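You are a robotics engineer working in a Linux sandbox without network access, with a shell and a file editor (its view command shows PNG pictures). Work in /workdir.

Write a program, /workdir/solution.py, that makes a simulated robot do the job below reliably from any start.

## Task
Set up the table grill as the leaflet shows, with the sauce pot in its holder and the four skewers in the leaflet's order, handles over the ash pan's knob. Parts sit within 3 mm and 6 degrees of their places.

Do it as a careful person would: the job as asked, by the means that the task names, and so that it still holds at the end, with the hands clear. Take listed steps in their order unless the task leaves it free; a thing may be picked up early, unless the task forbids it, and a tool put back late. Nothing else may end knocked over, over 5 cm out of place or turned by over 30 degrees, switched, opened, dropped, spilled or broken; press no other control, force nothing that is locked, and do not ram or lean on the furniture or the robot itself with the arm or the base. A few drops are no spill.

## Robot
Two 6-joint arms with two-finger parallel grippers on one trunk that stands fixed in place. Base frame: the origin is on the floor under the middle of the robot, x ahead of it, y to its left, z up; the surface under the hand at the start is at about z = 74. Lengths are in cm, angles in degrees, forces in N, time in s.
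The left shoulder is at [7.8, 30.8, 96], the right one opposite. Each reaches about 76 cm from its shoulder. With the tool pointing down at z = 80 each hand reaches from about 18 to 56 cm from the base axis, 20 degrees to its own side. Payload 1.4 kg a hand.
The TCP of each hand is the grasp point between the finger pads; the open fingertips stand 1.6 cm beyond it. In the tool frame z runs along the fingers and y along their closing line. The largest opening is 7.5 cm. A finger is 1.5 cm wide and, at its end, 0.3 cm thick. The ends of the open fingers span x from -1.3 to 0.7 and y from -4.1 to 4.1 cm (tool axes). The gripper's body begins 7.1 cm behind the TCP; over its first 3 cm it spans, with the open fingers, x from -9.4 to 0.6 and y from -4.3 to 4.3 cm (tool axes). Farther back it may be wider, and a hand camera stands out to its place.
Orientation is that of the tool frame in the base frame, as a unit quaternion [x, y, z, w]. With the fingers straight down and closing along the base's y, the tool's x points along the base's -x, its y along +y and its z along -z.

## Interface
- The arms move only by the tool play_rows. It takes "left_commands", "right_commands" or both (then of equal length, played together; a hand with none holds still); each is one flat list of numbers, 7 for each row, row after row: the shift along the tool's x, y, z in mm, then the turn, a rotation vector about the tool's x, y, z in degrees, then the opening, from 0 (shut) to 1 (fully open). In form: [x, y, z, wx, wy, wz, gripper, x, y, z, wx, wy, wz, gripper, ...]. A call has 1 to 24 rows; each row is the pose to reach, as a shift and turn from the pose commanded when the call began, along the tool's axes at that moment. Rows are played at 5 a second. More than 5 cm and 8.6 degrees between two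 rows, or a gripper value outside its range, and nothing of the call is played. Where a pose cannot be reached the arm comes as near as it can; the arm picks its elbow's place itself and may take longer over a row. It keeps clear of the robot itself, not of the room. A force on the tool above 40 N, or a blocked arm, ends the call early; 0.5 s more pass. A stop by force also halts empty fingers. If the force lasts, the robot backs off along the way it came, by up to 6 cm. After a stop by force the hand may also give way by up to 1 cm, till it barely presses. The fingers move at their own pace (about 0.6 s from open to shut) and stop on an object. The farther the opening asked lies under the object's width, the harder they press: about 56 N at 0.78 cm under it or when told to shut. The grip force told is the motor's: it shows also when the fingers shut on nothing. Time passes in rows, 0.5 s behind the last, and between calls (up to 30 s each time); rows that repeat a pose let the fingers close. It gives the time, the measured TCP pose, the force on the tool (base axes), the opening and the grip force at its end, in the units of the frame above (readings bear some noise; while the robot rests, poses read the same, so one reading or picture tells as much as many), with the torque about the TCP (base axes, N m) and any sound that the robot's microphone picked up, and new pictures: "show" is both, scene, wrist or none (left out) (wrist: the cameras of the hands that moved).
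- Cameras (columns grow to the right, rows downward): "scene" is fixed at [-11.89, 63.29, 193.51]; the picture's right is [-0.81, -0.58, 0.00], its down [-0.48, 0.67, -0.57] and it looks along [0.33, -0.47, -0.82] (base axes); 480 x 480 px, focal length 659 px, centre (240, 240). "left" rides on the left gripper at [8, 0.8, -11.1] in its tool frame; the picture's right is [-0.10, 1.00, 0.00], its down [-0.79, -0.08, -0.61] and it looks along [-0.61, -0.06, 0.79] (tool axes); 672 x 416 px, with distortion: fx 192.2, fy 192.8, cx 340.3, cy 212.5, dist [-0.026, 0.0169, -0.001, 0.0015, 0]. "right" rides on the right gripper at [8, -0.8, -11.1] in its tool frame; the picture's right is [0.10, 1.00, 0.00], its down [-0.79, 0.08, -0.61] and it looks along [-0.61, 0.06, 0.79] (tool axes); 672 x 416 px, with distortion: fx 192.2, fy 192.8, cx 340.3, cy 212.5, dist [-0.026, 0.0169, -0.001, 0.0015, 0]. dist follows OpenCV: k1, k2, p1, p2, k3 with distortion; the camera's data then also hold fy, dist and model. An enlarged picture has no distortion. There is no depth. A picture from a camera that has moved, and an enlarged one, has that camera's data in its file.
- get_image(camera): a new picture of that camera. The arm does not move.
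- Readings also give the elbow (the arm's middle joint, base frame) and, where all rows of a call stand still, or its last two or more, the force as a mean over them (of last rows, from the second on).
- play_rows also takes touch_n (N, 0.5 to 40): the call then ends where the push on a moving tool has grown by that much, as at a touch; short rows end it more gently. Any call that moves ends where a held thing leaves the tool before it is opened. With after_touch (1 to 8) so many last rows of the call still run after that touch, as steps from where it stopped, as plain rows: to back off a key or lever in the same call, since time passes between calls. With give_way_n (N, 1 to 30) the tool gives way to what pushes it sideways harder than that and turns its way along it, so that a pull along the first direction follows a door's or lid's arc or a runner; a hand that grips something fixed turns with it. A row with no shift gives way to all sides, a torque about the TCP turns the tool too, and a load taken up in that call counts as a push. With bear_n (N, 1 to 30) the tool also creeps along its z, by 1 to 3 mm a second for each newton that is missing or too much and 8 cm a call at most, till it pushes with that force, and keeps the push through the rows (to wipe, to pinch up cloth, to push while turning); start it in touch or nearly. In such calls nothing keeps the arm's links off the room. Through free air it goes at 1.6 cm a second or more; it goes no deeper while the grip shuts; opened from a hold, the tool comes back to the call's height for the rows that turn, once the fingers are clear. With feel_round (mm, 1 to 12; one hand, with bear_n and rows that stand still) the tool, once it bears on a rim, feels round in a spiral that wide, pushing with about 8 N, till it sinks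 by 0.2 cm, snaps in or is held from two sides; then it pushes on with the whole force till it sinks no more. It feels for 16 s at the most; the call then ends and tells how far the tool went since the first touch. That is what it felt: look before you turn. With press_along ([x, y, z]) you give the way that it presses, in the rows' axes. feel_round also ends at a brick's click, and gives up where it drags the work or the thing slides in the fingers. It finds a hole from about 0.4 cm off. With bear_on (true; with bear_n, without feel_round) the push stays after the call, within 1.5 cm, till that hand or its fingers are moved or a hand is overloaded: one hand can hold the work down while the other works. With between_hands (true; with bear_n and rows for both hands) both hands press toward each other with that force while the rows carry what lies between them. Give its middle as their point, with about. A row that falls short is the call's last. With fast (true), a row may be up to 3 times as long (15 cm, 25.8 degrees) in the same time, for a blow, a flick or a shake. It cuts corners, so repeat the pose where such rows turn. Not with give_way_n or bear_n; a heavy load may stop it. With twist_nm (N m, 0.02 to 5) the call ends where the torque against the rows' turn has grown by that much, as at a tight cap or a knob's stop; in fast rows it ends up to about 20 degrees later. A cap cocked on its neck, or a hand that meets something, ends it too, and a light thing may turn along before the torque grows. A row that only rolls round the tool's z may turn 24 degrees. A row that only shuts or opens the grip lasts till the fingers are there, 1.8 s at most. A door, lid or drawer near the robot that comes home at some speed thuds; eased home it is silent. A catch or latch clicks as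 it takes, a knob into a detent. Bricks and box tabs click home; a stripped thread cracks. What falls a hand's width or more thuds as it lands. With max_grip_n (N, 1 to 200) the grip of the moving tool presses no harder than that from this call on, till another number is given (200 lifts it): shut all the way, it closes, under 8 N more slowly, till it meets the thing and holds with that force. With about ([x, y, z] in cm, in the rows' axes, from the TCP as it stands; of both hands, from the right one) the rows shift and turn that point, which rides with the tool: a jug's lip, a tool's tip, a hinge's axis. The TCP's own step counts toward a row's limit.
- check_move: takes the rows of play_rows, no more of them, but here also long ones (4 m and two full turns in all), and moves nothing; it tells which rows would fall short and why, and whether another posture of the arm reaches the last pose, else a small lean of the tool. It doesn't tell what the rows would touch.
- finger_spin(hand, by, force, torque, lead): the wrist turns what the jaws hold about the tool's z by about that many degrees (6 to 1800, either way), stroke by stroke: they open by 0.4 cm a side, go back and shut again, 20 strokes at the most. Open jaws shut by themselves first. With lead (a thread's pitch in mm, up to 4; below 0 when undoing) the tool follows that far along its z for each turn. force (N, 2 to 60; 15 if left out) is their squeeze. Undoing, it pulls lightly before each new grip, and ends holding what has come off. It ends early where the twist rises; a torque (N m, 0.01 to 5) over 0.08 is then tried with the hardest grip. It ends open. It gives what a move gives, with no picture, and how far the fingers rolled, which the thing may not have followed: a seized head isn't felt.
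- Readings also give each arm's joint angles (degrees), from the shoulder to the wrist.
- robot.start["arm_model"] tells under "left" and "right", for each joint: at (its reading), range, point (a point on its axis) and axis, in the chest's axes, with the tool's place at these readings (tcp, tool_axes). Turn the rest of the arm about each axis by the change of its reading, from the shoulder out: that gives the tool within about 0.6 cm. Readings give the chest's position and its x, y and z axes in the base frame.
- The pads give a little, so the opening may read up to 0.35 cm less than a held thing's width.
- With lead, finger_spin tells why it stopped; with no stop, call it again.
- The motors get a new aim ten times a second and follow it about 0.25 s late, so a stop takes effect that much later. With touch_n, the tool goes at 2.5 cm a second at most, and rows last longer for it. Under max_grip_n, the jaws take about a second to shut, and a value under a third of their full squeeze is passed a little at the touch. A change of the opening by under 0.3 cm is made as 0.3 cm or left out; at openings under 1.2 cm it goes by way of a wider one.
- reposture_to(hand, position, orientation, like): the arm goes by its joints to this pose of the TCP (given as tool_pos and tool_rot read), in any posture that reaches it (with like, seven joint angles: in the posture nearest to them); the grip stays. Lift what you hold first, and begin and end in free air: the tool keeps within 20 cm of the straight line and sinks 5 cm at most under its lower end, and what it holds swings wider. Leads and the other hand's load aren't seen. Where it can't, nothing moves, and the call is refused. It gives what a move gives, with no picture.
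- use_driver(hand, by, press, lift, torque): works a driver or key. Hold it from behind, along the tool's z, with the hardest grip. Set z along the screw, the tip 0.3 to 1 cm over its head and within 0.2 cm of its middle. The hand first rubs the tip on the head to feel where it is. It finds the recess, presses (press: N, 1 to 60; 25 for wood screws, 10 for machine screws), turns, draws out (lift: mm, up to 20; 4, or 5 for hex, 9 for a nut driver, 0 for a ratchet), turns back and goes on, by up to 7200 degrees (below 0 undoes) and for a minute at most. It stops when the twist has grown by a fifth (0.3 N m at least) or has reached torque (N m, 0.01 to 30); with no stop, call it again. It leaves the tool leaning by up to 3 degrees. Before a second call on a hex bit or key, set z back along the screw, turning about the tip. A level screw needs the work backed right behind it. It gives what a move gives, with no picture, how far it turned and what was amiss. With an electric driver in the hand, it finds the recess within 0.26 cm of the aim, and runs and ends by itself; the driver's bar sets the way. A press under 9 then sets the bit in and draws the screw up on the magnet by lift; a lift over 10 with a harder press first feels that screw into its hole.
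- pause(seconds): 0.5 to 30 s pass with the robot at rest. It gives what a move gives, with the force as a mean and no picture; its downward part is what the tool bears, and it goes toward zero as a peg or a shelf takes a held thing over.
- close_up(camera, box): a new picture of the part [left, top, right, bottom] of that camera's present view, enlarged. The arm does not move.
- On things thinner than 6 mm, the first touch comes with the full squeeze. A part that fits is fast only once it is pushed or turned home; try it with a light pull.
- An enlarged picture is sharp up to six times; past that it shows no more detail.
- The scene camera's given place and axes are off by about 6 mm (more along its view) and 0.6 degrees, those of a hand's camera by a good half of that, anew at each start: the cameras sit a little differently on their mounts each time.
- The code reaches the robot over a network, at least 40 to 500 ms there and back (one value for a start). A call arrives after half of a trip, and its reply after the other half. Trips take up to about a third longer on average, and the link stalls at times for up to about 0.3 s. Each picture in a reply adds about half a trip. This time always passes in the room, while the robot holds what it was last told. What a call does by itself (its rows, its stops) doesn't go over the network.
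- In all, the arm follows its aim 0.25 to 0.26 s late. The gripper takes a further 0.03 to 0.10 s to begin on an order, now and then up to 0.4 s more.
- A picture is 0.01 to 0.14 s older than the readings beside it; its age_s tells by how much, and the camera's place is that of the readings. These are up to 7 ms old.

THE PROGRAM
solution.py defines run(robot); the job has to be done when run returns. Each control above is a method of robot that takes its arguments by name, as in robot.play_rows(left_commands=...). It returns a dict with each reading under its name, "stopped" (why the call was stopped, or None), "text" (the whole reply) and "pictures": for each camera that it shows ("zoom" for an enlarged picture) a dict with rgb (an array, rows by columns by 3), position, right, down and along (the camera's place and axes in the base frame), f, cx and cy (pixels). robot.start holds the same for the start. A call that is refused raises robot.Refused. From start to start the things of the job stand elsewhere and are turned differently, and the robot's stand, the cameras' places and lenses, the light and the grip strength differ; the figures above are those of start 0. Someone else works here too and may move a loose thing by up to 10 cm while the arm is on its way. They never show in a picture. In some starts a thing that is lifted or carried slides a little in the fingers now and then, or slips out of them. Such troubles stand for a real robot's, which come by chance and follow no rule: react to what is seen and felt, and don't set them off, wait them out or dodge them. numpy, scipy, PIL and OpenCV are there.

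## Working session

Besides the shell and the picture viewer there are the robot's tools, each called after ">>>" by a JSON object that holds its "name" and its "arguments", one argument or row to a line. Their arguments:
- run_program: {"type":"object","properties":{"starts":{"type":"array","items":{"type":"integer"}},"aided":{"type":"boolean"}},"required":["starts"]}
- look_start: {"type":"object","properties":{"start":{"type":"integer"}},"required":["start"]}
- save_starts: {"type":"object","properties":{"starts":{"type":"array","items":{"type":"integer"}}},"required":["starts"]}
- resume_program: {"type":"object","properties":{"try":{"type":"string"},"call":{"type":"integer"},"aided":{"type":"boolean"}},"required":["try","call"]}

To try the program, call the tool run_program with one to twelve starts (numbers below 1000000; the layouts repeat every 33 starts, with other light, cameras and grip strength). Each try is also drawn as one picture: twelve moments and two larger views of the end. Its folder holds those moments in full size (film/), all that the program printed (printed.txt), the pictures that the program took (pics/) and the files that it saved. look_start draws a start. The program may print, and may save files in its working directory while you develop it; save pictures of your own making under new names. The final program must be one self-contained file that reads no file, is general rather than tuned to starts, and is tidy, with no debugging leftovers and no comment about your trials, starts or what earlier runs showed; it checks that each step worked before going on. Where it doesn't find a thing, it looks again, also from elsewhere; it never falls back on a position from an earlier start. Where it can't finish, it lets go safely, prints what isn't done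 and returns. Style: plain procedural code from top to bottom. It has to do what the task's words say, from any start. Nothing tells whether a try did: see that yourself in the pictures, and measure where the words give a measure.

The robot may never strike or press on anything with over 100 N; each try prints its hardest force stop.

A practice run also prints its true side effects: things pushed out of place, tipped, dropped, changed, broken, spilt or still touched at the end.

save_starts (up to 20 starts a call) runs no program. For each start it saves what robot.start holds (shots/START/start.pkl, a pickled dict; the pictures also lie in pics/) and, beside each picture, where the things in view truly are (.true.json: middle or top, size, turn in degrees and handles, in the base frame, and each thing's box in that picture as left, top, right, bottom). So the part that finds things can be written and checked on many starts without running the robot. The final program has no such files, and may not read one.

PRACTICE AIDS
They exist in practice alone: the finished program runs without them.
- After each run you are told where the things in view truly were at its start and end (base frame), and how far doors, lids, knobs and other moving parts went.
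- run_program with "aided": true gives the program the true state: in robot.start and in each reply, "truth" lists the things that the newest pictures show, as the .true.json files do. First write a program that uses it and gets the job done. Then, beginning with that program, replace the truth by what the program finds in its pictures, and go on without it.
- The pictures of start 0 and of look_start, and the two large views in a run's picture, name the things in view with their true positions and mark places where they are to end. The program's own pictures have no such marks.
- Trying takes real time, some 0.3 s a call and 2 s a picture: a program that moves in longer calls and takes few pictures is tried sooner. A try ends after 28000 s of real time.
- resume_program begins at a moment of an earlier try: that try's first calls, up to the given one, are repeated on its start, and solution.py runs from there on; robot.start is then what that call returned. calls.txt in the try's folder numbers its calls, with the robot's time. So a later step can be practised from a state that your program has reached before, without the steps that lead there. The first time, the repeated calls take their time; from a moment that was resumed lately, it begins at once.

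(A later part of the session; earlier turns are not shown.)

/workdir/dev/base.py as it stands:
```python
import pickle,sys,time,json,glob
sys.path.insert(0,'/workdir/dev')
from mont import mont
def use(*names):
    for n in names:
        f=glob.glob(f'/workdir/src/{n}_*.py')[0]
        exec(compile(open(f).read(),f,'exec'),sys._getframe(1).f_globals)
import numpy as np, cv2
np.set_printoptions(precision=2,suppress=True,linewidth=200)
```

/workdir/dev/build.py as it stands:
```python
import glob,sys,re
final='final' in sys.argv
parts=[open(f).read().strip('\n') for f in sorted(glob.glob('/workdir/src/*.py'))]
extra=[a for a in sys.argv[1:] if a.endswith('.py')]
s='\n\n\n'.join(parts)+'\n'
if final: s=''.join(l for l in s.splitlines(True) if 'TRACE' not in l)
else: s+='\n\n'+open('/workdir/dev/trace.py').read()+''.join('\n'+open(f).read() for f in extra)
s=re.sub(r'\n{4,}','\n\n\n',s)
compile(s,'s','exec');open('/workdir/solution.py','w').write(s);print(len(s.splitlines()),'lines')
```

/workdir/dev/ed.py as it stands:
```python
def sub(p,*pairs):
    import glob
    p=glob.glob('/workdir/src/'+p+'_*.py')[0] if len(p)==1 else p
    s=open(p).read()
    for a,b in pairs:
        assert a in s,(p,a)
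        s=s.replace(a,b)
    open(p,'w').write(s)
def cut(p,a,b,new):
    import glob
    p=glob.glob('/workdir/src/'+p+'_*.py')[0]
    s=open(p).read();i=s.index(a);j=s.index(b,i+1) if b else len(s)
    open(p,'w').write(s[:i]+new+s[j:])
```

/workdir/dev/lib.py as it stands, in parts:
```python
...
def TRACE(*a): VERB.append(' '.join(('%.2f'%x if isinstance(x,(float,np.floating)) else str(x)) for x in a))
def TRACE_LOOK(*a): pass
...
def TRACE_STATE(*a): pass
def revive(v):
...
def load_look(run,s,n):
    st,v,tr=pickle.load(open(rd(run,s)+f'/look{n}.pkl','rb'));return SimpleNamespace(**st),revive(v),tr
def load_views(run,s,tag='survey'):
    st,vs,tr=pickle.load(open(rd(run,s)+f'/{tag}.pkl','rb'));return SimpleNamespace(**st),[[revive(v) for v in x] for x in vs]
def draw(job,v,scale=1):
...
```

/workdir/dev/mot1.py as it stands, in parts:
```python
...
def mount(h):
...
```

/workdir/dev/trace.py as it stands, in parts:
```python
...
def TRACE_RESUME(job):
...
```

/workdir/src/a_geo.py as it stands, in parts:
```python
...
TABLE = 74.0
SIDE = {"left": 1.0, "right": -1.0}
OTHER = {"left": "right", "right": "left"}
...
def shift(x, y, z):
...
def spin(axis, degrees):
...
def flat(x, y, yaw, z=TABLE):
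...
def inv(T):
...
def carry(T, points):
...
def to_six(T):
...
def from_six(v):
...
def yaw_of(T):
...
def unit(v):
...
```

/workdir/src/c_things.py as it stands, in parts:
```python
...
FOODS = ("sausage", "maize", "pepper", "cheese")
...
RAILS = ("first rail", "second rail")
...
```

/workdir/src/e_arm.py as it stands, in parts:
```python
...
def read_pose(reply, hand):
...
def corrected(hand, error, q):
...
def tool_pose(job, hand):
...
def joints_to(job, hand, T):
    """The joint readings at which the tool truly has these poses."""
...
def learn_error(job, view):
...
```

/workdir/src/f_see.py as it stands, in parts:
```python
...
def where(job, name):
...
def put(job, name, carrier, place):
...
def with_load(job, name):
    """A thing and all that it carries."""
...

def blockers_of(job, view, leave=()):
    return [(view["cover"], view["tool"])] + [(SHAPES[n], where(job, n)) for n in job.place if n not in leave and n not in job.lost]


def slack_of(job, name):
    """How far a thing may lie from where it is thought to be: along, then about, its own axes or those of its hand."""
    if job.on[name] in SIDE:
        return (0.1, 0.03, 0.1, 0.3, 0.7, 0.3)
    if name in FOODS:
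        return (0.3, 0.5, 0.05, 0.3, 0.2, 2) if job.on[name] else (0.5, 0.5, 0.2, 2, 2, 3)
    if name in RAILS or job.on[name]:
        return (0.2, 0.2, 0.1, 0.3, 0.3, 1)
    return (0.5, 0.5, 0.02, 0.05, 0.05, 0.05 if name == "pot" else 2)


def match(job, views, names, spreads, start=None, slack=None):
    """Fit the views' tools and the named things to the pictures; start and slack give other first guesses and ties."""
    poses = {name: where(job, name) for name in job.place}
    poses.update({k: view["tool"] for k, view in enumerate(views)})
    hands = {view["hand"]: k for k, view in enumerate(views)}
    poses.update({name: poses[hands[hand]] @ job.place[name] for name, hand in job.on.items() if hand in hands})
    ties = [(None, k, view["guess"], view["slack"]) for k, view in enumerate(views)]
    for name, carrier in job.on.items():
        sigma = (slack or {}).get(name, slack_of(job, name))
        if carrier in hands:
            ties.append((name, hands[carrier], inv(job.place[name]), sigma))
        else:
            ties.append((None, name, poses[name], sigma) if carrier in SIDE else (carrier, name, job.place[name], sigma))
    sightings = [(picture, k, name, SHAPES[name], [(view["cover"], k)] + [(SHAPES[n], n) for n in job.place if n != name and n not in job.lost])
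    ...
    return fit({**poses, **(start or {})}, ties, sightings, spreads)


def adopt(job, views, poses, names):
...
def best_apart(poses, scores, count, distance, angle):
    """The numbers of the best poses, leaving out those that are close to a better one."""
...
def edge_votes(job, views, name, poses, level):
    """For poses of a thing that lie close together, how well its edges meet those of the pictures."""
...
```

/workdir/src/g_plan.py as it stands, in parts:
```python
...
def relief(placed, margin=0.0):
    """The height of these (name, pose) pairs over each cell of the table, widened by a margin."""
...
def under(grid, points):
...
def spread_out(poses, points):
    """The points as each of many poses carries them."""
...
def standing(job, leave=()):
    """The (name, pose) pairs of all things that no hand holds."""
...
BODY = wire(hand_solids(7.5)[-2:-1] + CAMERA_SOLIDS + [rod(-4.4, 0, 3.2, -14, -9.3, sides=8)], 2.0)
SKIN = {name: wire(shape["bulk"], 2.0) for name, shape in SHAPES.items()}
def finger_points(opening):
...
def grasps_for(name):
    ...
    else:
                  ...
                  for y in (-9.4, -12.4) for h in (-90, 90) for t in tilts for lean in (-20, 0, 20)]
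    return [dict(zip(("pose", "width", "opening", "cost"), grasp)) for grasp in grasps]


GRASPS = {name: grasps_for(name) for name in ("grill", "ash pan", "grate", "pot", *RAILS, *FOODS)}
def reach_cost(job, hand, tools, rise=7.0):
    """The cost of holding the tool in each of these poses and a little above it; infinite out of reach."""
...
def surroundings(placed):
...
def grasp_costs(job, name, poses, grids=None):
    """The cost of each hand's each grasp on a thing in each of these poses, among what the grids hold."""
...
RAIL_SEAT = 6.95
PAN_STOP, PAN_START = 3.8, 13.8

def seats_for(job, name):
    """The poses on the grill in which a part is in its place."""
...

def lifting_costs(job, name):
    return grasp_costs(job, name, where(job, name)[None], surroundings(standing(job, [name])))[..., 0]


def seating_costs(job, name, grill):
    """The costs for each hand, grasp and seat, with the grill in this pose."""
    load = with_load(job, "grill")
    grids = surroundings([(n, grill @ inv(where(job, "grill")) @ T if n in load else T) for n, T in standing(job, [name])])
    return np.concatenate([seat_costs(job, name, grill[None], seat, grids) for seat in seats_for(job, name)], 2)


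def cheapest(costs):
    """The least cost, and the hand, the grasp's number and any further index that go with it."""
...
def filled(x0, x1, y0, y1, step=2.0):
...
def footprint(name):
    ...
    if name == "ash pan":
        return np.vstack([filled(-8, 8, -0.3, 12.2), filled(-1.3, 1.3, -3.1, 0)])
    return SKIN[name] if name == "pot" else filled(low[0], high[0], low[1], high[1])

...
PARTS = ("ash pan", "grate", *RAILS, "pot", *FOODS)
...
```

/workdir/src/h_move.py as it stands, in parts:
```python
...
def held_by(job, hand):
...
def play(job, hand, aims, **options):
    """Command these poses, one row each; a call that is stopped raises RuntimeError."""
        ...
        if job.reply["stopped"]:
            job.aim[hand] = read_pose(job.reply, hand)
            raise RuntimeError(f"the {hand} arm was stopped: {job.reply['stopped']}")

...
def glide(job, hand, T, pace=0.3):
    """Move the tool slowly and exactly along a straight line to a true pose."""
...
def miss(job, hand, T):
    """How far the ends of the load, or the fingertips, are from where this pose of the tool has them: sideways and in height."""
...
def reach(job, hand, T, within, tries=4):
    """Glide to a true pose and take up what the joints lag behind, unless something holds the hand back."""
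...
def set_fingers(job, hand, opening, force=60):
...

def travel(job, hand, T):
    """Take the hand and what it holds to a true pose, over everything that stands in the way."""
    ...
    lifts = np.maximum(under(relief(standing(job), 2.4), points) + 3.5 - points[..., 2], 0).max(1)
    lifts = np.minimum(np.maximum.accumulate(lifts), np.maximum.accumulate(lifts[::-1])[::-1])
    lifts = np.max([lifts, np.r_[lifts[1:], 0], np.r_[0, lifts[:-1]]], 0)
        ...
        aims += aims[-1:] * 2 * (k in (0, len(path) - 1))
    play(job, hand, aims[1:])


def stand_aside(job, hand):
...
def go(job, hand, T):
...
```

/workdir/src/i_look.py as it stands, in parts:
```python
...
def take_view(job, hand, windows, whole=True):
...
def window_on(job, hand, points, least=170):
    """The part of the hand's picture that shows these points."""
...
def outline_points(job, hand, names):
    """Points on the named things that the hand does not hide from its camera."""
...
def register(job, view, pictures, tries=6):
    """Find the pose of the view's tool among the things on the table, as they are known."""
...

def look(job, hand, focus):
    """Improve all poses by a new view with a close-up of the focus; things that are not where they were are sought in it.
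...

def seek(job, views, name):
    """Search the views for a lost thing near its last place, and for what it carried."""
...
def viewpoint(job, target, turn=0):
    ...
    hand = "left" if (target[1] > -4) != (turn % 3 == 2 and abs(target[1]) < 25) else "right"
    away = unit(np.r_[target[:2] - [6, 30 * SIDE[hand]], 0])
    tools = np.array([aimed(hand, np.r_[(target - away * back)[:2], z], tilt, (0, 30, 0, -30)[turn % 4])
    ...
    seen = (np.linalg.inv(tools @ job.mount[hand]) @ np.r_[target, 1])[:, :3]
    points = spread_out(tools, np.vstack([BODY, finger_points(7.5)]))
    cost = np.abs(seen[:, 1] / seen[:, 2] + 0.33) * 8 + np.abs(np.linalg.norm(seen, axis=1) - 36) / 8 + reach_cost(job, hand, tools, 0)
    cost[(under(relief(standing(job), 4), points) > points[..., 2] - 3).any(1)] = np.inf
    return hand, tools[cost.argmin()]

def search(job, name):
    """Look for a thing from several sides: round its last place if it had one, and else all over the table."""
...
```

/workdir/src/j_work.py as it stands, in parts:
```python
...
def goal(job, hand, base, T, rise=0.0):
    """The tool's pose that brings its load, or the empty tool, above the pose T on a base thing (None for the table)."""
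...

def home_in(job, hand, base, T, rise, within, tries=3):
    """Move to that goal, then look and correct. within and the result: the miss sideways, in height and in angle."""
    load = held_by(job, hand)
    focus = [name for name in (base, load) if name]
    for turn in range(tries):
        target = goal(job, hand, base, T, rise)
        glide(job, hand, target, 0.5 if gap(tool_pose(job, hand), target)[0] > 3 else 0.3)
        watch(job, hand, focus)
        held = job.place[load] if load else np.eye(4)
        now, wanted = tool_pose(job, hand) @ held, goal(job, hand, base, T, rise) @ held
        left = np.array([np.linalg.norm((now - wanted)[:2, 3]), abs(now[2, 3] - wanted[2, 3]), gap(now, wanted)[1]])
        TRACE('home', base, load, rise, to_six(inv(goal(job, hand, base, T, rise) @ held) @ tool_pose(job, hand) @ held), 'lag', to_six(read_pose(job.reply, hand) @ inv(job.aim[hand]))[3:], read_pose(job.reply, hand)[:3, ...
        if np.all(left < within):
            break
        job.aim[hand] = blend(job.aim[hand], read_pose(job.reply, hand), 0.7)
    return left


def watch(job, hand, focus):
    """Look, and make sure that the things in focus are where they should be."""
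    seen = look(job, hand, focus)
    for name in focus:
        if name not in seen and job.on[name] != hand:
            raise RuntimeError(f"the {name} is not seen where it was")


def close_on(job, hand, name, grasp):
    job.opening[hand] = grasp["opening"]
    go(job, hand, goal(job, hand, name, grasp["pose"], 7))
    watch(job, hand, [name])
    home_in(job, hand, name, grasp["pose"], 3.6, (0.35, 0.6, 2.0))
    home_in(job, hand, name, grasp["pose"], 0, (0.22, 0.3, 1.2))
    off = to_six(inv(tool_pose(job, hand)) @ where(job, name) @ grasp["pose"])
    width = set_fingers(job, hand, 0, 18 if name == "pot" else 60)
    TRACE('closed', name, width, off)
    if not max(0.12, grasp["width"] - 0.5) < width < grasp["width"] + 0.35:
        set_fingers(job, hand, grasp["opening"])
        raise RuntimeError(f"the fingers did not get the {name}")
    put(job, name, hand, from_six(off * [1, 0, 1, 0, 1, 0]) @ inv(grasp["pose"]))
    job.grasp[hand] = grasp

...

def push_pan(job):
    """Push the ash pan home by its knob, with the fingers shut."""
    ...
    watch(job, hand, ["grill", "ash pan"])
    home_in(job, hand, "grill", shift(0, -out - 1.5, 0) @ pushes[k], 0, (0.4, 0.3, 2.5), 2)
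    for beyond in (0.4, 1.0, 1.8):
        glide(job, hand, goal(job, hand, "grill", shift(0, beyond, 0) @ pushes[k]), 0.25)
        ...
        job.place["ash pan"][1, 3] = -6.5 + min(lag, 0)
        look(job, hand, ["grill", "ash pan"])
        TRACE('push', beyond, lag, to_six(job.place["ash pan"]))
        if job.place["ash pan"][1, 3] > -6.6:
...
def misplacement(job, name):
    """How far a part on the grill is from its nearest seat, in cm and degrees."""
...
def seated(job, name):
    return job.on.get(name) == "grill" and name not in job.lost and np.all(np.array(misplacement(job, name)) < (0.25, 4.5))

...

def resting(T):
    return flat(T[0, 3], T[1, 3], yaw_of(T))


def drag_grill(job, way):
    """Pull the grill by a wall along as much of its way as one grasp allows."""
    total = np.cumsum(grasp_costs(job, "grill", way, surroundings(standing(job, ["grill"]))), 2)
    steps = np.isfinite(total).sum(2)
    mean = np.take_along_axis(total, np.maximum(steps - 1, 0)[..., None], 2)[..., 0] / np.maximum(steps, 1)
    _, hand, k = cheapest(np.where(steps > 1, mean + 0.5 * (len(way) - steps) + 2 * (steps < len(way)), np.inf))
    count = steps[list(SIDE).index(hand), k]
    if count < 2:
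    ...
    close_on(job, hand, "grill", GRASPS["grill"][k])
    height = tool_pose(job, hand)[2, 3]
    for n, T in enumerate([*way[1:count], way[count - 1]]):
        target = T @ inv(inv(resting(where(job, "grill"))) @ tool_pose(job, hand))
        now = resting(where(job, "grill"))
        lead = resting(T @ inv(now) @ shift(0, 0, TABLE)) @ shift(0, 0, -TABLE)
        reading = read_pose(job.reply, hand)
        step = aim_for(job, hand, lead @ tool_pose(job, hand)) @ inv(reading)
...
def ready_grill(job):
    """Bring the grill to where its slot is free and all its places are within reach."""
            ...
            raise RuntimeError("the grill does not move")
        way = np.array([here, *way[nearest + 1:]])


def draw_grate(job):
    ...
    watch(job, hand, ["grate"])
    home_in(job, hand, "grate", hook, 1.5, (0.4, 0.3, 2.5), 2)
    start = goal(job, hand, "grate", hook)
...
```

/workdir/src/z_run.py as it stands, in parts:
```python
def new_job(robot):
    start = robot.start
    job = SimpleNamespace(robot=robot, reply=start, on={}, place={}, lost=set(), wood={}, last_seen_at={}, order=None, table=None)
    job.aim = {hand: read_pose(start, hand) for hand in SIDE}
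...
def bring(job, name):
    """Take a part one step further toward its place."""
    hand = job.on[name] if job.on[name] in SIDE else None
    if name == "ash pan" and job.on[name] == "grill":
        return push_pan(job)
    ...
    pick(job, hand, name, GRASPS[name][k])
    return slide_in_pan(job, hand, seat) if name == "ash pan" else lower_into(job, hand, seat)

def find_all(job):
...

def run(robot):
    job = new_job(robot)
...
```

```bash
cd /workdir; cat > dev/e2.py <<'E'
from ed import *
cut('f','def slack_of','def match','''def slack_of(job, name, doubt=1.0):
    """How far a thing may lie from where it is thought to be: along, then about, its own axes or those of its hand."""
    if job.on[name] in SIDE:
        return np.array([0.15, 0.03, 0.15, 0.3, 1.0, 0.3]) * max(doubt, 0.5)
    if name == "ash pan" and job.on[name]:
        return np.array([0.1, 0.4 if name in job.unsure else 0.05, 0.01, 0.02, 0.02, 0.5])
    if name in job.unsure and (job.on[name] or name in FOODS):
        return np.array([0.4, 0.4, 0.3, 2, 2, 2])
    if job.on[name] == "grill":
        return np.array([0.02, 0.02, 0.02, 0.1, 0.1, 0.1])
    doubt = 1.0 if name in job.unsure else doubt
    if name in FOODS:
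        return np.array((0.3, 0.5, 0.05, 0.3, 0.2, 2) if job.on[name] else (0.5, 0.5, 0.2, 2, 2, 3)) * doubt
    if name in RAILS:
        return np.array([0.15, 0.15, 0.03, 0.3, 0.05, 0.7]) * doubt
    return np.array([0.5, 0.5, 0.02, 0.05, 0.05, 0.05 if name == "pot" else 2]) * doubt


''')
cut('i','def look(','def seek','''def follow_slide(job, view, name):
    """Allow for a held thing having slid or swung between the fingers, if the view fits clearly better that way."""
    view, held = {**view, "guess": view["tool"], "slack": [0.001] * 6}, job.place[name]
    slides = np.array([shift(x, 0, z) @ spin(1, a) for x in np.arange(-1.5, 1.6, 0.3) for z in np.arange(-1.5, 1.6, 0.3) for a in np.arange(-30, 31, 2)])
    poses = view["tool"] @ slides @ held
    found = []
    for k in [len(poses) // 2] + best_apart(poses, edge_votes(job, [view], name, poses, 1), 3, 0.8, 5):
        job.place[name] = inv(view["tool"]) @ poses[k]
        slack = {name: (0.4, 0.03, 0.4, 0.3, 3, 0.3)} if found else None
        fitted, shares = match(job, [view], [name], (0.3, 0.25, 0.2, 0.15, 0.1, 0.08), slack=slack)
        found.append((shares.get(name, [0])[0] - 0.05 * len(found[:1]), inv(fitted[0]) @ fitted[name]))
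    TRACE('  slide', name, np.array([mark for mark, _ in found]), to_six(max(found[1:], key=lambda pair: pair[0])[1] @ inv(held)))
    job.place[name] = max(found, key=lambda pair: pair[0])[1]


def look(job, hand, focus):
    """Improve all poses by a new view with a close-up of the focus; things that are not where they were are sought in it.

    Returns the names of the things that it shows in their known places.
    """
    view = take_view(job, hand, [window_on(job, hand, outline_points(job, hand, focus))])
    names, load = [name for name in job.place if name not in job.lost], held_by(job, hand)
    if load and load != "grill":
        follow_slide(job, view, load)
    moved = np.abs(view["joints"] - job.last_seen_at.get(hand, 999)).max()
    for doubt in [min(0.15 + moved / 60, 0.6)] * (not job.travelled) + [1.0]:
        view["slack"] = np.array([0.6, 0.6, 0.6, 1.5, 1.5, 1.5]) * doubt
        if doubt == 1:
            register(job, view, view["pictures"][:1], 4)
        poses, shares = match(job, [view], names, (0.5, 0.4, 0.3, 0.25, 0.2, 0.15, 0.1, 0.08), slack={n: slack_of(job, n, doubt) for n in names})
        seen = [name for name in shares if shares[name][0] > (0.3 if name in RAILS else 0.45)]
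        if set(focus) <= {*seen, load}:
            break
    missed = [name for name in shares if name not in seen and shares[name][1] > (150 if name in focus else 500)]
    if missed:
        view["tool"] = poses[0]
        poses, _ = match(job, [view], seen, (0.3, 0.2, 0.1, 0.08), slack={n: slack_of(job, n, doubt) for n in names})
    adopt(job, [view], poses, seen)
    learn_error(job, view)
    job.travelled = False
    job.unsure -= set(seen) & set(focus)
    TRACE_LOOK(job, view, shares, focus)
    for name in missed:
        if job.on[name] is None:
            job.lost.update(with_load(job, name))
            seek(job, [view], name)
    return seen


''')
sub('i',('''    points = spread_out(tools, np.vstack([BODY, finger_points(7.5)]))
''',''),('''    cost[(under(relief(standing(job), 4), points) > points[..., 2] - 3).any(1)] = np.inf
''','''    cost[headroom(job, hand, tools, 4) < 3] = np.inf
'''),('''    away = unit(np.r_[target[:2]''','''    hand = OTHER[hand] if held_by(job, hand) else hand
    away = unit(np.r_[target[:2]'''))
cut('h','def travel','    lifts = np.minimum(','''def headroom(job, hand, tools, margin):
    """For each pose of the tool, how high the hand and its load are over what stands within a margin of them."""
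    load = held_by(job, hand)
    points = spread_out(tools, np.vstack([BODY, finger_points(7.5)] + ([carry(job.place[load], SKIN[load])] if load else [])))
    return (points[..., 2] - under(relief(standing(job), margin), points)).min(1)


def travel(job, hand, T):
    """Take the hand and what it holds to a true pose, over everything that stands in the way."""
    a, b = joints_to(job, hand, tool_pose(job, hand)), joints_to(job, hand, T)
    path = np.array([corrected(hand, job.error[hand], q) for q in np.linspace(a, b, int(np.abs(b - a).max() / 2.5) + 2)])
    lifts = np.maximum(3.5 - headroom(job, hand, path, 2.4), 0)
''')
sub('h',("    play(job, hand, aims[1:])\n","    job.travelled = True\n    play(job, hand, aims[1:])\n"),
('''            job.aim[hand] = read_pose(job.reply, hand)
            raise''','''            job.aim[hand], load = read_pose(job.reply, hand), held_by(job, hand)
            if load and "left the tool" in job.reply["stopped"]:
                lose(job, load)
            raise'''))
sub('f',('def blockers_of','''def resting(T):
    return flat(T[0, 3], T[1, 3], yaw_of(T))


def lose(job, name):
    """Note that a thing is no longer where it was thought to be; it is to be sought round that place."""
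    put(job, name, None, resting(where(job, name)))
    job.lost.update(with_load(job, name))


def blockers_of'''))
sub('g',('''    return [dict(zip(("pose", "width", "opening", "cost"), grasp)) for grasp in grasps]''','''    return [dict(zip(("pose", "width", "opening", "cost"), grasp), number=k) for k, grasp in enumerate(grasps)]'''),
('''def lifting_costs(job, name):
    return grasp_costs(job, name, where(job, name)[None], surroundings(standing(job, [name])))[..., 0]''','''def lifting_costs(job, name):
    """The cost of each hand's each grasp on a thing as it stands; of a held thing, only the present grasp is to be had."""
    hand = job.on[name]
    if hand not in SIDE:
        return grasp_costs(job, name, where(job, name)[None], surroundings(standing(job, [name])))[..., 0] + job.setbacks[name]
    costs = np.full(job.setbacks[name].shape, np.inf)
    costs[list(SIDE).index(hand), job.grasp[hand]["number"]] = 0
    return costs'''),
("for seat in seats_for(job, name)], 2)\n\n\ndef cheapest","for seat in seats_for(job, name)], 2) + job.setbacks[name][..., None]\n\n\ndef cheapest"),
("filled(-8, 8, -0.3, 12.2)","filled(-8, 8, -0.3, 12)"),("PAN_STOP, PAN_START = 3.8, 13.8","PAN_STOP, PAN_START = 3.8, 13.6"))
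cut('j','def home_in','def push_pan','''def home_in(job, hand, base, T, rise, within, tries=3):
    """Move to that goal, then look and correct. within and the result: the miss sideways and in height."""
    for _ in range(tries):
        reach(job, hand, goal(job, hand, base, T, rise), np.array(within) * 0.8, 3)
        blocked = miss(job, hand, goal(job, hand, base, T, rise))[1] > 0.7
        watch(job, hand, [name for name in (base, held_by(job, hand)) if name])
        left = miss(job, hand, goal(job, hand, base, T, rise))
        TRACE('home', base, held_by(job, hand), rise, left)
        if np.all(left < within) or blocked:
            break
    return left


def watch(job, hand, focus):
    """Look, and make sure that the things in focus are where they should be."""
    seen = look(job, hand, focus)
    for name in focus:
        if name not in seen and job.on[name] != hand:
            raise RuntimeError(f"the {name} is not seen where it was")


def close_on(job, hand, name, grasp):
    job.opening[hand], job.grasp[hand], job.attempt = grasp["opening"], grasp, (name, hand, grasp["number"])
    go(job, hand, goal(job, hand, name, grasp["pose"], 7))
    watch(job, hand, [name])
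    home_in(job, hand, name, grasp["pose"], 3.6, (0.4, 0.7), 2)
    if home_in(job, hand, name, grasp["pose"], 0, (0.22, 0.35)).max() > 0.7:
        raise RuntimeError(f"the fingers do not get round the {name}")
    off = to_six(inv(tool_pose(job, hand)) @ where(job, name) @ grasp["pose"])
    width = set_fingers(job, hand, 0, 18 if name == "pot" else 60)
    TRACE('closed', name, width, off)
    if not grasp["width"] - 0.5 < width < grasp["width"] + 0.35:
        set_fingers(job, hand, grasp["opening"])
        raise RuntimeError(f"the fingers did not get the {name}")
    put(job, name, hand, from_six(off * [1, 0, 1, 0, 1, 0]) @ inv(grasp["pose"]))


def pick(job, hand, name, grasp):
    if job.on[name] != hand:
        close_on(job, hand, name, grasp)
        glide(job, hand, shift(0, 0, 3.5) @ tool_pose(job, hand), 0.25)


def let_go(job, hand, base, T):
    """Open the fingers, with the load at the pose T on a base thing, and draw the hand up."""
    name = held_by(job, hand)
    put(job, name, base, T)
    job.unsure.add(name)
    set_fingers(job, hand, min(job.grasp[hand]["opening"], job.grasp[hand]["width"] + 1.4))
    glide(job, hand, shift(0, 0, 4.5) @ tool_pose(job, hand), 0.4)
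    set_fingers(job, hand, 7.5)
    if name not in look(job, hand, [name, base] if base else [name]) and job.on[name] == base:
        lose(job, name)


def set_down(job, hand, spot):
    go(job, hand, goal(job, hand, None, spot, 6))
    watch(job, hand, [held_by(job, hand)])
    home_in(job, hand, None, spot, 1.2, (0.7, 0.6), 2)
    glide(job, hand, goal(job, hand, None, spot, -0.4))
    let_go(job, hand, None, spot)


# ---------------------------------------------------------------- the parts into their places

ENTRY = {"grate": 4.6, "pot": 0.9, **dict.fromkeys(RAILS, 2.25), **dict.fromkeys(FOODS, 1.6)}


def look_from_beside(job, hand, seat, rise):
    """Hold the load beside the grill, where it does not hide it, and look."""
    tools = np.array([goal(job, hand, "grill", shift(0, y, 0) @ seat, rise) for y in (-11, 11, -7, 7, 0)])
    cameras = carry(inv(where(job, "grill")), (tools @ job.mount[hand])[:, :3, 3])
    costs = np.minimum(reach_cost(job, hand, tools, 0), 20) + np.abs(cameras[:, 1]) / 8 + [0, 0, 2, 2, 5]
    go(job, hand, tools[np.argmin(costs + 50 * (headroom(job, hand, tools, 2.4) < 2))])
    watch(job, hand, ["grill", held_by(job, hand)])


def lower_into(job, hand, base, seat):
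    """Bring the load down into its seat: over the opening, a little way in, and then home."""
    name = held_by(job, hand)
    if name == "grate":
        look_from_beside(job, hand, seat, ENTRY[name] + 3.5)
    else:
        go(job, hand, goal(job, hand, base, seat, ENTRY[name] + 4))
        watch(job, hand, [base, name])
    for _ in range(4):
        home_in(job, hand, base, seat, ENTRY[name] + 1.0, (0.2, 0.5))
        entered = home_in(job, hand, base, seat, max(ENTRY[name] - 1.0, 0), (0.5, 0.55), 1)[1] < 0.55
        if entered and (name == "pot" or home_in(job, hand, base, seat, 0.35, (0.3 if name in RAILS else 0.15, 0.35))[1] < 0.6):
            glide(job, hand, goal(job, hand, base, seat, -0.25), 0.15)
            return let_go(job, hand, base, seat)
    raise RuntimeError(f"the {name} does not go into its place")


def slide_in_pan(job, hand, seat):
    before = shift(0, -PAN_START, 0.35) @ seat
    go(job, hand, goal(job, hand, "grill", before, 10))
    watch(job, hand, ["grill", "ash pan"])
    home_in(job, hand, "grill", before, 2.5, (0.7, 0.9), 2)
    home_in(job, hand, "grill", before, 0, (0.3, 0.2), 4)
    try:
        for out in (10.5, PAN_STOP):
            if home_in(job, hand, "grill", shift(0, -out, 0.3) @ seat, 0, (0.5, 0.4), 2)[0] > 0.9:
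                raise RuntimeError("the ash pan does not go into its slot")
    except RuntimeError:
        if held_by(job, hand):
            glide(job, hand, goal(job, hand, "grill", before))
        raise
    glide(job, hand, goal(job, hand, "grill", shift(0, -PAN_STOP, -0.1) @ seat))
    let_go(job, hand, "grill", shift(0, -PAN_STOP, 0) @ seat)


''')
sub('j',("(0.4, 0.3, 2.5), 2)\n    for beyond in (0.4, 1.0, 1.8):","(0.5, 0.35), 2)\n    for beyond in (0.5, 1.1, 1.8):"),
('''        look(job, hand, ["grill", "ash pan"])
        TRACE('push\'''','''        job.unsure.add("ash pan")
        look(job, hand, ["grill", "ash pan"])
        TRACE('push\''''),("> -6.6:","> -6.62:"),("1.5, (0.4, 0.3, 2.5), 2)","1.5, (0.45, 0.4), 2)"),
('''def resting(T):
    return flat(T[0, 3], T[1, 3], yaw_of(T))


''',''),('''    height = tool_pose(job, hand)[2, 3]
''',''),('''        target = T @ inv(inv(resting(where(job, "grill"))) @ tool_pose(job, hand))
        now = resting(where(job, "grill"))
        lead = resting(T @ inv(now) @ shift(0, 0, TABLE)) @ shift(0, 0, -TABLE)
''','''        lead = T @ inv(resting(where(job, "grill")))
'''),
('''np.all(np.array(misplacement(job, name)) < (0.25, 4.5))''','''np.all(np.array(misplacement(job, name)) < (0.25 if name in ("ash pan", "grate", *FOODS) else 0.45, 4.5))'''))
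sub('z',("job = SimpleNamespace(robot=robot, reply=start, on={}, place={}, lost=set(), wood={}, last_seen_at={}, order=None, table=None)",
'''job = SimpleNamespace(robot=robot, reply=start, on={}, place={}, lost=set(), unsure=set(), grasp={}, wood={}, last_seen_at={},
                          travelled=True, attempt=None, order=None, table=None)
    job.setbacks = {name: np.zeros((2, len(grasps))) for name, grasps in GRASPS.items()}'''),
('''    hand = job.on[name] if job.on[name] in SIDE else None
''',''),("lower_into(job, hand, seat)",'lower_into(job, hand, "grill", seat)'))
cut('z','def run(',None,'''def recover(job):
    """After a setback: mark the grasp that was tried, let the grill go, and draw both hands up."""
    if job.attempt:
        name, hand, number = job.attempt
        job.setbacks[name][list(SIDE).index(hand), number] += 2
    for hand in SIDE:
        if held_by(job, hand) == "grill":
            let_go(job, hand, None, resting(where(job, "grill")))
        if tool_pose(job, hand)[2, 3] < TABLE + 20:
            glide(job, hand, shift(0, 0, 5) @ tool_pose(job, hand), 0.4)


def next_step(job):
    """Do the next thing that the job needs. Returns whether there was one."""
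    name = next((name for name in PARTS if not seated(job, name)), None)
    TRACE_STATE(job, name)
    lost = [thing for thing in ("grill", "rail stand", "skewer rest", *PARTS) if thing in job.lost]
    if lost:
        search(job, lost[0])
    elif not job.ready:
        ready_grill(job)
    elif name:
        bring(job, name)
        TRACE('done', name, misplacement(job, name) if job.on[name] == "grill" else None)
    return bool(lost or name)


def run(robot):
    job = new_job(robot)
    job.ready = False
    TRACE_RESUME(job)
    if not job.place:
        find_all(job)
    troubles = 0
    for _ in range(30):
        try:
            job.attempt = None
            if not next_step(job):
                break
        except (RuntimeError, robot.Refused) as trouble:
            print(trouble)
            TRACE('TROUBLE', trouble)
            troubles += 1
            if troubles > 3:
                break
            recover(job)
    for hand in SIDE:
        stand_aside(job, hand)
''')
sub('j',("        way = np.array([here, *way[nearest + 1:]])\n","        way = np.array([here, *way[nearest + 1:]])\n    job.ready = True\n"))
E
cd dev; python3 e2.py; cd ..; python3 dev/build.py; cat dev/det.py; OMP_NUM_THREADS=1 python3 - <<'E'
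import re
s=open('/workdir/dev/lib.py').read()
s=s.replace("return SimpleNamespace(**st),revive(v),tr","return SimpleNamespace(**{'unsure':set(),**st}),revive(v),tr").replace("return SimpleNamespace(**st),[[","return SimpleNamespace(**{'unsure':set(),**st}),[[")
open('/workdir/dev/lib.py','w').write(s)
E
```

```text
1901 lines
from lib import *
LAY=pickle.load(open('/workdir/dev/lays.pkl','rb'))
def test(a):
    run,s=a
    t0=time.time();VERB.clear();job,(near,far)=load_views(run,s);W=LAY[s%33][0]
    views=take_in(job,near,far)
    if not views: return f'{s} no grill'
    o=f'{s} views {len(views)} t {time.time()-t0:.0f} '
    X=W['grill']@inv(where(job,'grill')); o+='frame %.1f %.1f '%gap(W['grill'],where(job,'grill'))
    for n in SHAPES:
        if n not in job.place: o+=f' NO {n};'
        elif n in W:
            c=[gap(X@where(job,n),W[m]@spin(2,a)) for m in (RAILS if n in RAILS else [n]) for a in ((0,180) if n in ('grate','rail stand','skewer rest',*RAILS) else (0,))]
            d,a=min(c,key=lambda g:g[0]+g[1]/5)
            if d>(0.8 if n!='leaflet' else 2) or (a>3 and n!='pot'): o+=f' {n} {d:.1f} {a:.0f};'
    open(f'/workdir/view/det{s}.txt','w').write('\n'.join(VERB)+'\n')
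    mont([im[::-1,::-1] for v in views for im in draw(job,v)[::-1]],2,f'/workdir/view/det{s}.png')
    return o
if __name__=='__main__':
    from multiprocessing import Pool
    cv2.setNumThreads(1)
    A=[(f.split('/')[-2][:3],int(f.split('/')[-2].split('start')[1])) for r in sys.argv[1].split(',') for f in sorted(glob.glob(f'/workdir/runs/{int(r):03d}_start*/survey.pkl'))]
    if sys.argv[2:]: A=[a for a in A if str(a[1]) in sys.argv[2:]]
    with Pool(2) as p:
        for o in p.imap(test,A): print(o,flush=True)
```

```bash
cd /workdir/dev; OMP_NUM_THREADS=1 python3 det.py 13,16
```

```text
0 views 4 t 14 frame 0.3 0.5 
13 views 4 t 15 frame 0.6 0.2  leaflet 3.1 5;
14 views 4 t 14 frame 0.3 0.1 
23 views 4 t 15 frame 0.4 0.1  maize 7.1 180;
28 views 4 t 15 frame 0.1 0.3 
4 views 4 t 15 frame 0.6 0.4 
25 views 4 t 14 frame 0.6 0.3  leaflet 3.3 0;
30 views 4 t 14 frame 0.7 0.3 
```

>>> {"name": "run_program", "arguments": {
  "starts": [0,5,25,30],
  "aided": true
}}

```text
start 0: the program ran to its end; ended at 377 s after 189 calls; force stops 0; side effects: tg pan is still touched; picture: runs/019_start0/film.png
truly, at the start (base frame, cm): table grill middle [45.3, -13.5, 78.6], turned -89.0 degrees; ash pan middle [34.4, 17.0, 75.4], turned -164.0 degrees; fire grate middle [65.2, 10.8, 75.6], turned 103.0 degrees; notched rail middle [35.1, 35.5, 77.4], turned 3.0 degrees; notched rail middle [35.3, 31.1, 77.4], turned 3.0 degrees; sausage skewer middle [42.1, -46.2, 77.3], turned -79.0 degrees; maize skewer middle [40.3, -36.7, 77.3], turned -79.0 degrees; pepper skewer middle [43.0, -50.9, 77.3], turned -79.0 degrees; cheese skewer middle [41.2, -41.4, 77.3], turned -79.0 degrees; sauce pot middle [28.0, -3.9, 76.2], turned 14.0 degrees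; rail stand middle [35.2, 33.3, 75.0], turned -87.0 degrees; skewer rest middle [45.0, -43.2, 76.3], turned -79.0 degrees
truly, at the end (base frame, cm): table grill middle [31.2, -10.0, 78.6], turned -129.0 degrees; ash pan middle [33.9, 22.0, 101.0], turned -129.0 degrees; fire grate middle [65.2, 10.8, 75.6], turned 103.0 degrees; notched rail middle [35.1, 35.5, 77.4], turned 3.0 degrees; notched rail middle [35.3, 31.1, 77.4], turned 3.0 degrees; sausage skewer middle [42.1, -46.2, 77.3], turned -79.0 degrees; maize skewer middle [40.3, -36.7, 77.3], turned -79.0 degrees; pepper skewer middle [43.0, -50.9, 77.3], turned -79.0 degrees; cheese skewer middle [41.2, -41.4, 77.3], turned -79.0 degrees; sauce pot middle [24.2, -33.4, 76.2], turned -48.0 degrees; rail stand middle [35.2, 33.3, 75.0], turned -87.0 degrees; skewer rest middle [45.0, -43.2, 76.3], turned -79.0 degrees
the ash pan does not go into its slot
the ash pan does not go into its slot
the ash pan does not go into its slot
the ash pan does not go into its slot

start 5: the program ran to its end; ended at 2163 s after 1017 calls; force stops 0; side effects: none; picture: runs/019_start5/film.png
truly, at the start (base frame, cm): table grill middle [43.3, -11.4, 78.6], turned -92.0 degrees; ash pan middle [39.9, 16.4, 75.4], turned -96.0 degrees; fire grate middle [62.8, 14.6, 75.6], turned -168.0 degrees; notched rail middle [41.8, 34.4, 77.4], turned -7.0 degrees; notched rail middle [41.2, 30.0, 77.4], turned -7.0 degrees; sausage skewer middle [40.5, -49.4, 77.3], turned -72.0 degrees; maize skewer middle [37.5, -40.3, 77.3], turned -72.0 degrees; pepper skewer middle [42.0, -54.0, 77.3], turned -72.0 degrees; cheese skewer middle [39.0, -44.8, 77.3], turned -72.0 degrees; sauce pot middle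 [30.0, -12.1, 76.2], turned -90.0 degrees; rail stand middle [41.5, 32.2, 75.0], turned -97.0 degrees; skewer rest middle [43.0, -46.0, 76.3], turned -72.0 degrees; leaflet middle [66.3, -40.8, 87.3], turned -94.0 degrees
truly, at the end (base frame, cm): table grill middle [43.3, -11.4, 78.6], turned -92.0 degrees; ash pan middle [41.2, -8.2, 76.8], turned -92.0 degrees; fire grate middle [43.3, -8.4, 80.2], turned 88.0 degrees; notched rail middle [48.3, -8.5, 84.0], turned -92.0 degrees; notched rail middle [38.4, -8.3, 84.0], turned -92.0 degrees; sausage skewer middle [40.3, -1.0, 85.7], turned -91.0 degrees; maize skewer middle [40.1, -5.8, 85.7], turned -91.0 degrees; pepper skewer middle [39.5, -10.7, 85.7], turned -91.0 degrees; cheese skewer middle [39.0, -44.8, 77.3], turned -72.0 degrees; sauce pot middle [42.9, -24.3, 81.2], turned -174.0 degrees; skewer rest middle [43.0, -46.0, 76.3], turned -72.0 degrees; rail stand middle [41.1, 32.2, 75.0], turned -97.0 degrees
the sausage is not seen where it was

start 25: the program ran to its end; ended at 696 s after 291 calls; force stops 0; side effects: tg grate is still touched; picture: runs/019_start25/film.png
truly, at the start (base frame, cm): table grill middle [50.0, -8.1, 78.6], turned -90.0 degrees; ash pan middle [38.1, 23.8, 75.4], turned -90.0 degrees; fire grate middle [63.4, 21.0, 75.6], turned -57.0 degrees; notched rail middle [48.0, 40.0, 77.4], turned 0.0 degrees; notched rail middle [48.0, 35.6, 77.4], turned 0.0 degrees; sausage skewer middle [45.5, -40.7, 77.3], turned -90.0 degrees; maize skewer middle [45.5, -31.1, 77.3], turned -90.0 degrees; pepper skewer middle [45.5, -45.5, 77.3], turned -90.0 degrees; cheese skewer middle [45.5, -35.9, 77.3], turned -90.0 degrees; sauce pot middle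 [32.7, -14.9, 76.2], turned 158.0 degrees; rail stand middle [48.0, 37.8, 75.0], turned -90.0 degrees; skewer rest middle [49.0, -38.3, 76.3], turned -90.0 degrees
truly, at the end (base frame, cm): table grill middle [49.1, -6.1, 78.6], turned -95.0 degrees; ash pan middle [47.2, -3.1, 76.8], turned -95.0 degrees; fire grate middle [22.5, 50.2, 99.0], turned -42.0 degrees; notched rail middle [48.0, 40.0, 77.4], turned 0.0 degrees; notched rail middle [48.0, 35.6, 77.4], turned 0.0 degrees; sausage skewer middle [45.5, -40.7, 77.3], turned -90.0 degrees; maize skewer middle [45.5, -31.1, 77.3], turned -90.0 degrees; pepper skewer middle [45.5, -45.5, 77.3], turned -90.0 degrees; cheese skewer middle [45.5, -35.9, 77.3], turned -90.0 degrees; sauce pot middle [32.7, -14.9, 76.2], turned 158.0 degrees; skewer rest middle [49.0, -38.3, 76.3], turned -90.0 degrees; rail stand middle [48.0, 37.8, 75.0], turned -90.0 degrees
the grate does not go into its place
the grill is not seen where it was
the left arm was stopped: stopped in row 20 (left hand): the arm was blocked; the commanded pose is now the measured one
the skewer rest is not to be found

start 30: the program ran to its end; ended at 260 s after 111 calls; force stops 0; side effects: tg pan is still touched; picture: runs/019_start30/film.png
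truly, at the start (base frame, cm): table grill middle [41.0, -8.3, 78.6], turned -94.0 degrees; ash pan middle [32.8, 22.5, 75.4], turned 71.0 degrees; fire grate middle [59.0, 17.9, 75.6], turned 180.0 degrees; notched rail middle [43.9, 42.7, 77.4], turned -7.0 degrees; notched rail middle [43.4, 38.4, 77.4], turned -7.0 degrees; sausage skewer middle [40.3, -45.9, 77.3], turned -90.0 degrees; maize skewer middle [40.2, -36.3, 77.3], turned -90.0 degrees; pepper skewer middle [40.3, -50.7, 77.3], turned -90.0 degrees; cheese skewer middle [40.3, -41.1, 77.3], turned -90.0 degrees; sauce pot middle [55.4, -0.1, 76.2], turned 177.0 degrees; rail stand middle [43.7, 40.5, 75.0], turned -97.0 degrees; skewer rest middle [43.7, -43.5, 76.3], turned -90.0 degrees
truly, at the end (base frame, cm): table grill middle [41.0, -8.3, 78.6], turned -94.0 degrees; ash pan middle [16.7, 53.3, 101.0], turned 50.0 degrees; fire grate middle [59.0, 17.9, 75.6], turned 180.0 degrees; notched rail middle [43.9, 42.7, 77.4], turned -7.0 degrees; notched rail middle [43.4, 38.4, 77.4], turned -7.0 degrees; sausage skewer middle [40.3, -45.9, 77.3], turned -90.0 degrees; maize skewer middle [40.2, -36.3, 77.3], turned -90.0 degrees; pepper skewer middle [40.3, -50.7, 77.3], turned -90.0 degrees; cheese skewer middle [40.3, -41.1, 77.3], turned -90.0 degrees; sauce pot middle [55.4, -0.1, 76.2], turned 177.0 degrees; skewer rest middle [43.7, -43.5, 76.3], turned -90.0 degrees; rail stand middle [43.7, 40.5, 75.0], turned -97.0 degrees
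the ash pan does not go into its slot
the ash pan does not go into its slot
the ash pan does not go into its slot
the ash pan does not go into its slot
```

```bash
cd /workdir; grep -vE "locate|register|order" runs/019_start30/trace.txt | cut -c1-210 | sed -n 1,60p
```

```text
[12 27 20] mount left [-0.17 -0.16 -0.14 -0.   -0.    0.  ] {'tips': (np.float64(0.5101485891174813), np.float64(4710.816514020644))}
[25 58 42] mount right [ 0.58  0.07 -0.09  0.   -0.   -0.  ] {'tips': (np.float64(0.5034380994127069), np.float64(4991.284674484032))}
[25 58 71] STATE ash pan
[25 58 73] plan 1 [ 41.76  -5.03  74.    -0.    -0.   -93.62] []
[25 58 73] STATE ash pan
[25 58 73] bring ash pan 1.50 left 1 0
[32 97 98] look 1 l corr 0.38 2.1 *ash p 0.66/5955 
[33 104 102]   reach [0.26 0.17] [-0.25  0.08 -0.15]
[35 104 103] look 2 l corr 0.10 0.1 *ash p 0.65/6526 
[35 104 103] home ash pan None 3.60 [0.34 0.18]
[36 110 107]   reach [0.34 0.13] [-0.32  0.08 -0.1 ]
[37 114 109]   reach [0.13 0.21] [-0.09  0.08 -0.2 ]
[39 114 110] look 3 l corr 0.04 0.2 *ash p 0.65/7422 
[39 114 110] home ash pan None 0 [0.07 0.21]
[40 116 112] closed ash pan 3.55 [ 0.02 -0.06 -0.19 -0.17  0.12  0.1 ]
[48 140 138]   slide ash pan [0.74 0.69 0.5  0.51] [ 0.03  0.02 -0.19 -0.42  0.14  0.09]
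[48 140 139] look 4 l corr 0.85 1.3 *grill 0.75/2721 *ash p 0.76/6879 skewe 0.47/528  | ash pan true [ -1.23 -14.83  12.1 ] err [ 0.1  -0.01  0.06] yaw -0.1 tilt 2 est 1.5
[49 140 143] TEXT ["left hand out of reach, approached as far as the arm can: row 10 (row 10: the arm would meet the robot's body; short by 0.4 cm and 0.0 degrees)"]
[50 145 144] TEXT ["left hand out of reach, approached as far as the arm can: row 1 (row 1: the arm would meet the robot's body; short by 1.5 cm and 2.0 degrees)"]
[50 146 144]   reach [0.72 2.56] [0.66 0.1  2.36]
[52 146 146]   slide ash pan [0.75 0.7  0.52 0.51] [-0.01  0.    0.05 -0.18 -0.02 -0.02]
[52 146 147] look 5 l corr 0.06 0.1 *grill 0.80/3282 *ash p 0.75/6872 skewe 0.48/529  | ash pan true [ -0.21 -14.96   8.  ] err [ 0.07 -0.01  0.03] yaw -0.4 tilt 1 est 1.1
[52 146 147] home grill ash pan 2.50 [0.85 2.54]
[53 146 148] TEXT ["left hand out of reach, approached as far as the arm can: row 1 (row 1: the arm would meet the robot's body; short by 1.4 cm and 1.0 degrees)"]
[53 148 148]   reach [0.81 5.02] [0.71 0.14 4.75]
[55 148 150]   slide ash pan [0.74 0.69 0.52 0.52] [-0.01  0.    0.03 -0.1  -0.02  0.  ]
[55 148 151] look 6 l corr 0.04 0.1 *grill 0.80/3333 *ash p 0.74/6851 skewe 0.47/538  | ash pan true [ -0.21 -14.96   8.  ] err [0.12 0.01 0.01] yaw -0.4 tilt 1 est 1.3
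[55 148 151] home grill ash pan 0 [0.85 5.03]
[56 155 157]   reach [1.21 4.61] [-1.21  0.03  4.41]
[58 155 159]   slide ash pan [0.73 0.68 0.59 0.42] [-0.01  0.    0.03 -0.06 -0.12 -0.01]
[58 155 159] look 7 l corr 0.20 0.4 *grill 0.77/3314 *ash p 0.73/6259 skewe 0.46/517  | ash pan true [  0.23 -14.13   7.3 ] err [-0.02 -0.02 -0.1 ] yaw -0.3 tilt 3 est 2.1
[58 155 159] home grill ash pan 0 [1.56 4.44]
[59 162 166] TROUBLE the ash pan does not go into its slot
[61 170 176] STATE ash pan
[61 170 176] bring ash pan 3.50 left 1 0
[65 178 185]   slide ash pan [0.49 0.72 0.67 0.44] [ 0.03  0.    0.79  0.26 -2.92  0.2 ]
[65 178 186] look 8 l corr 0.28 0.6 *grill 0.70/2955 *ash p 0.78/6523 skewe 0.36/400  | ash pan true [  0.51 -15.21  16.9 ] err [ 0.01  0.04 -0.21] yaw -0.5 tilt 2 est 3.1
[66 178 191] TEXT ["left hand out of reach, approached as far as the arm can: row 21 (row 21: the arm would meet the robot's body; short by 2.5 cm and 2.0 degrees)"]
[67 185 192] TEXT ["left hand out of reach, approached as far as the arm can: row 1 (row 1: the arm would meet the robot's body; short by 2.4 cm and 3.0 degrees)"]
[67 186 192]   reach [0.61 2.03] [0.02 0.63 1.99]
[69 186 194]   slide ash pan [0.79 0.72 0.49 0.73] [-0.01  0.03 -0.01  0.15  0.07 -0.03]
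[69 186 194] look 9 l corr 0.15 0.4 *grill 0.79/3165 *ash p 0.77/5840 skewe 0.47/612  | ash pan true [ -0.56 -15.79   7.8 ] err [-0.03  0.03 -0.07] yaw -0.1 tilt 2 est 0.8
[69 186 194] home grill ash pan 2.50 [0.59 2.2 ]
[70 186 195] TEXT ["left hand out of reach, approached as far as the arm can: row 1 (row 1: the arm would meet the robot's body; short by 1.3 cm and 1.0 degrees)"]
[70 188 195]   reach [0.64 4.68] [0.01 0.69 4.63]
[72 188 197]   slide ash pan [0.8  0.73 0.53 0.48] [ 0.01  0.01 -0.01  0.09 -0.04  0.06]
[72 188 198] look 10 l corr 0.05 0.1 *grill 0.80/3173 *ash p 0.78/5829 skewe 0.47/610  | ash pan true [ -0.56 -15.79   7.8 ] err [-0.08  0.04 -0.07] yaw -0.1 tilt 2 est 1.0
[72 188 198] home grill ash pan 0 [0.64 4.71]
[73 195 203]   reach [1.88 4.84] [-1.21  1.33  4.68]
[75 195 206]   slide ash pan [0.75 0.7  0.44 0.56] [ 0.    0.    0.    0.05 -0.18  0.02]
[75 195 206] look 11 l corr 0.08 0.3 *grill 0.77/3448 *ash p 0.76/5824 skewe 0.47/533  | ash pan true [ -1.17 -14.13   7.5 ] err [ 0.04 -0.01 -0.13] yaw -0.1 tilt 5 est 4.5
[75 195 206] home grill ash pan 0 [1.9  4.86]
[76 195 210] TEXT ["left hand out of reach, approached as far as the arm can: row 13 (row 13: the arm would meet the robot's body; short by 0.6 cm and 1.0 degrees)"]
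[76 200 210] TROUBLE the ash pan does not go into its slot
[77 200 211] TEXT ["left hand out of reach, approached as far as the arm can: row 1 (row 1: the arm would meet the robot's body; short by 0.8 cm and 1.0 degrees)"]
[78 200 212] TEXT ["left hand out of reach, approached as far as the arm can: row 1 (row 1: the arm would meet the robot's body; short by 2.2 cm and 3.0 degrees)"]
[78 202 212] STATE ash pan
[78 202 212] bring ash pan 3.50 left 1 0
[80 205 215] TEXT ["left hand out of reach, approached as far as the arm can: row 1 (row 1: the arm would meet the robot's body; short by 1.4 cm and 1.0 degrees)"]
[82 206 217]   slide ash pan [0.79 0.74 0.45 0.51] [-0.    0.   -0.01  0.02  0.24  0.02]
```

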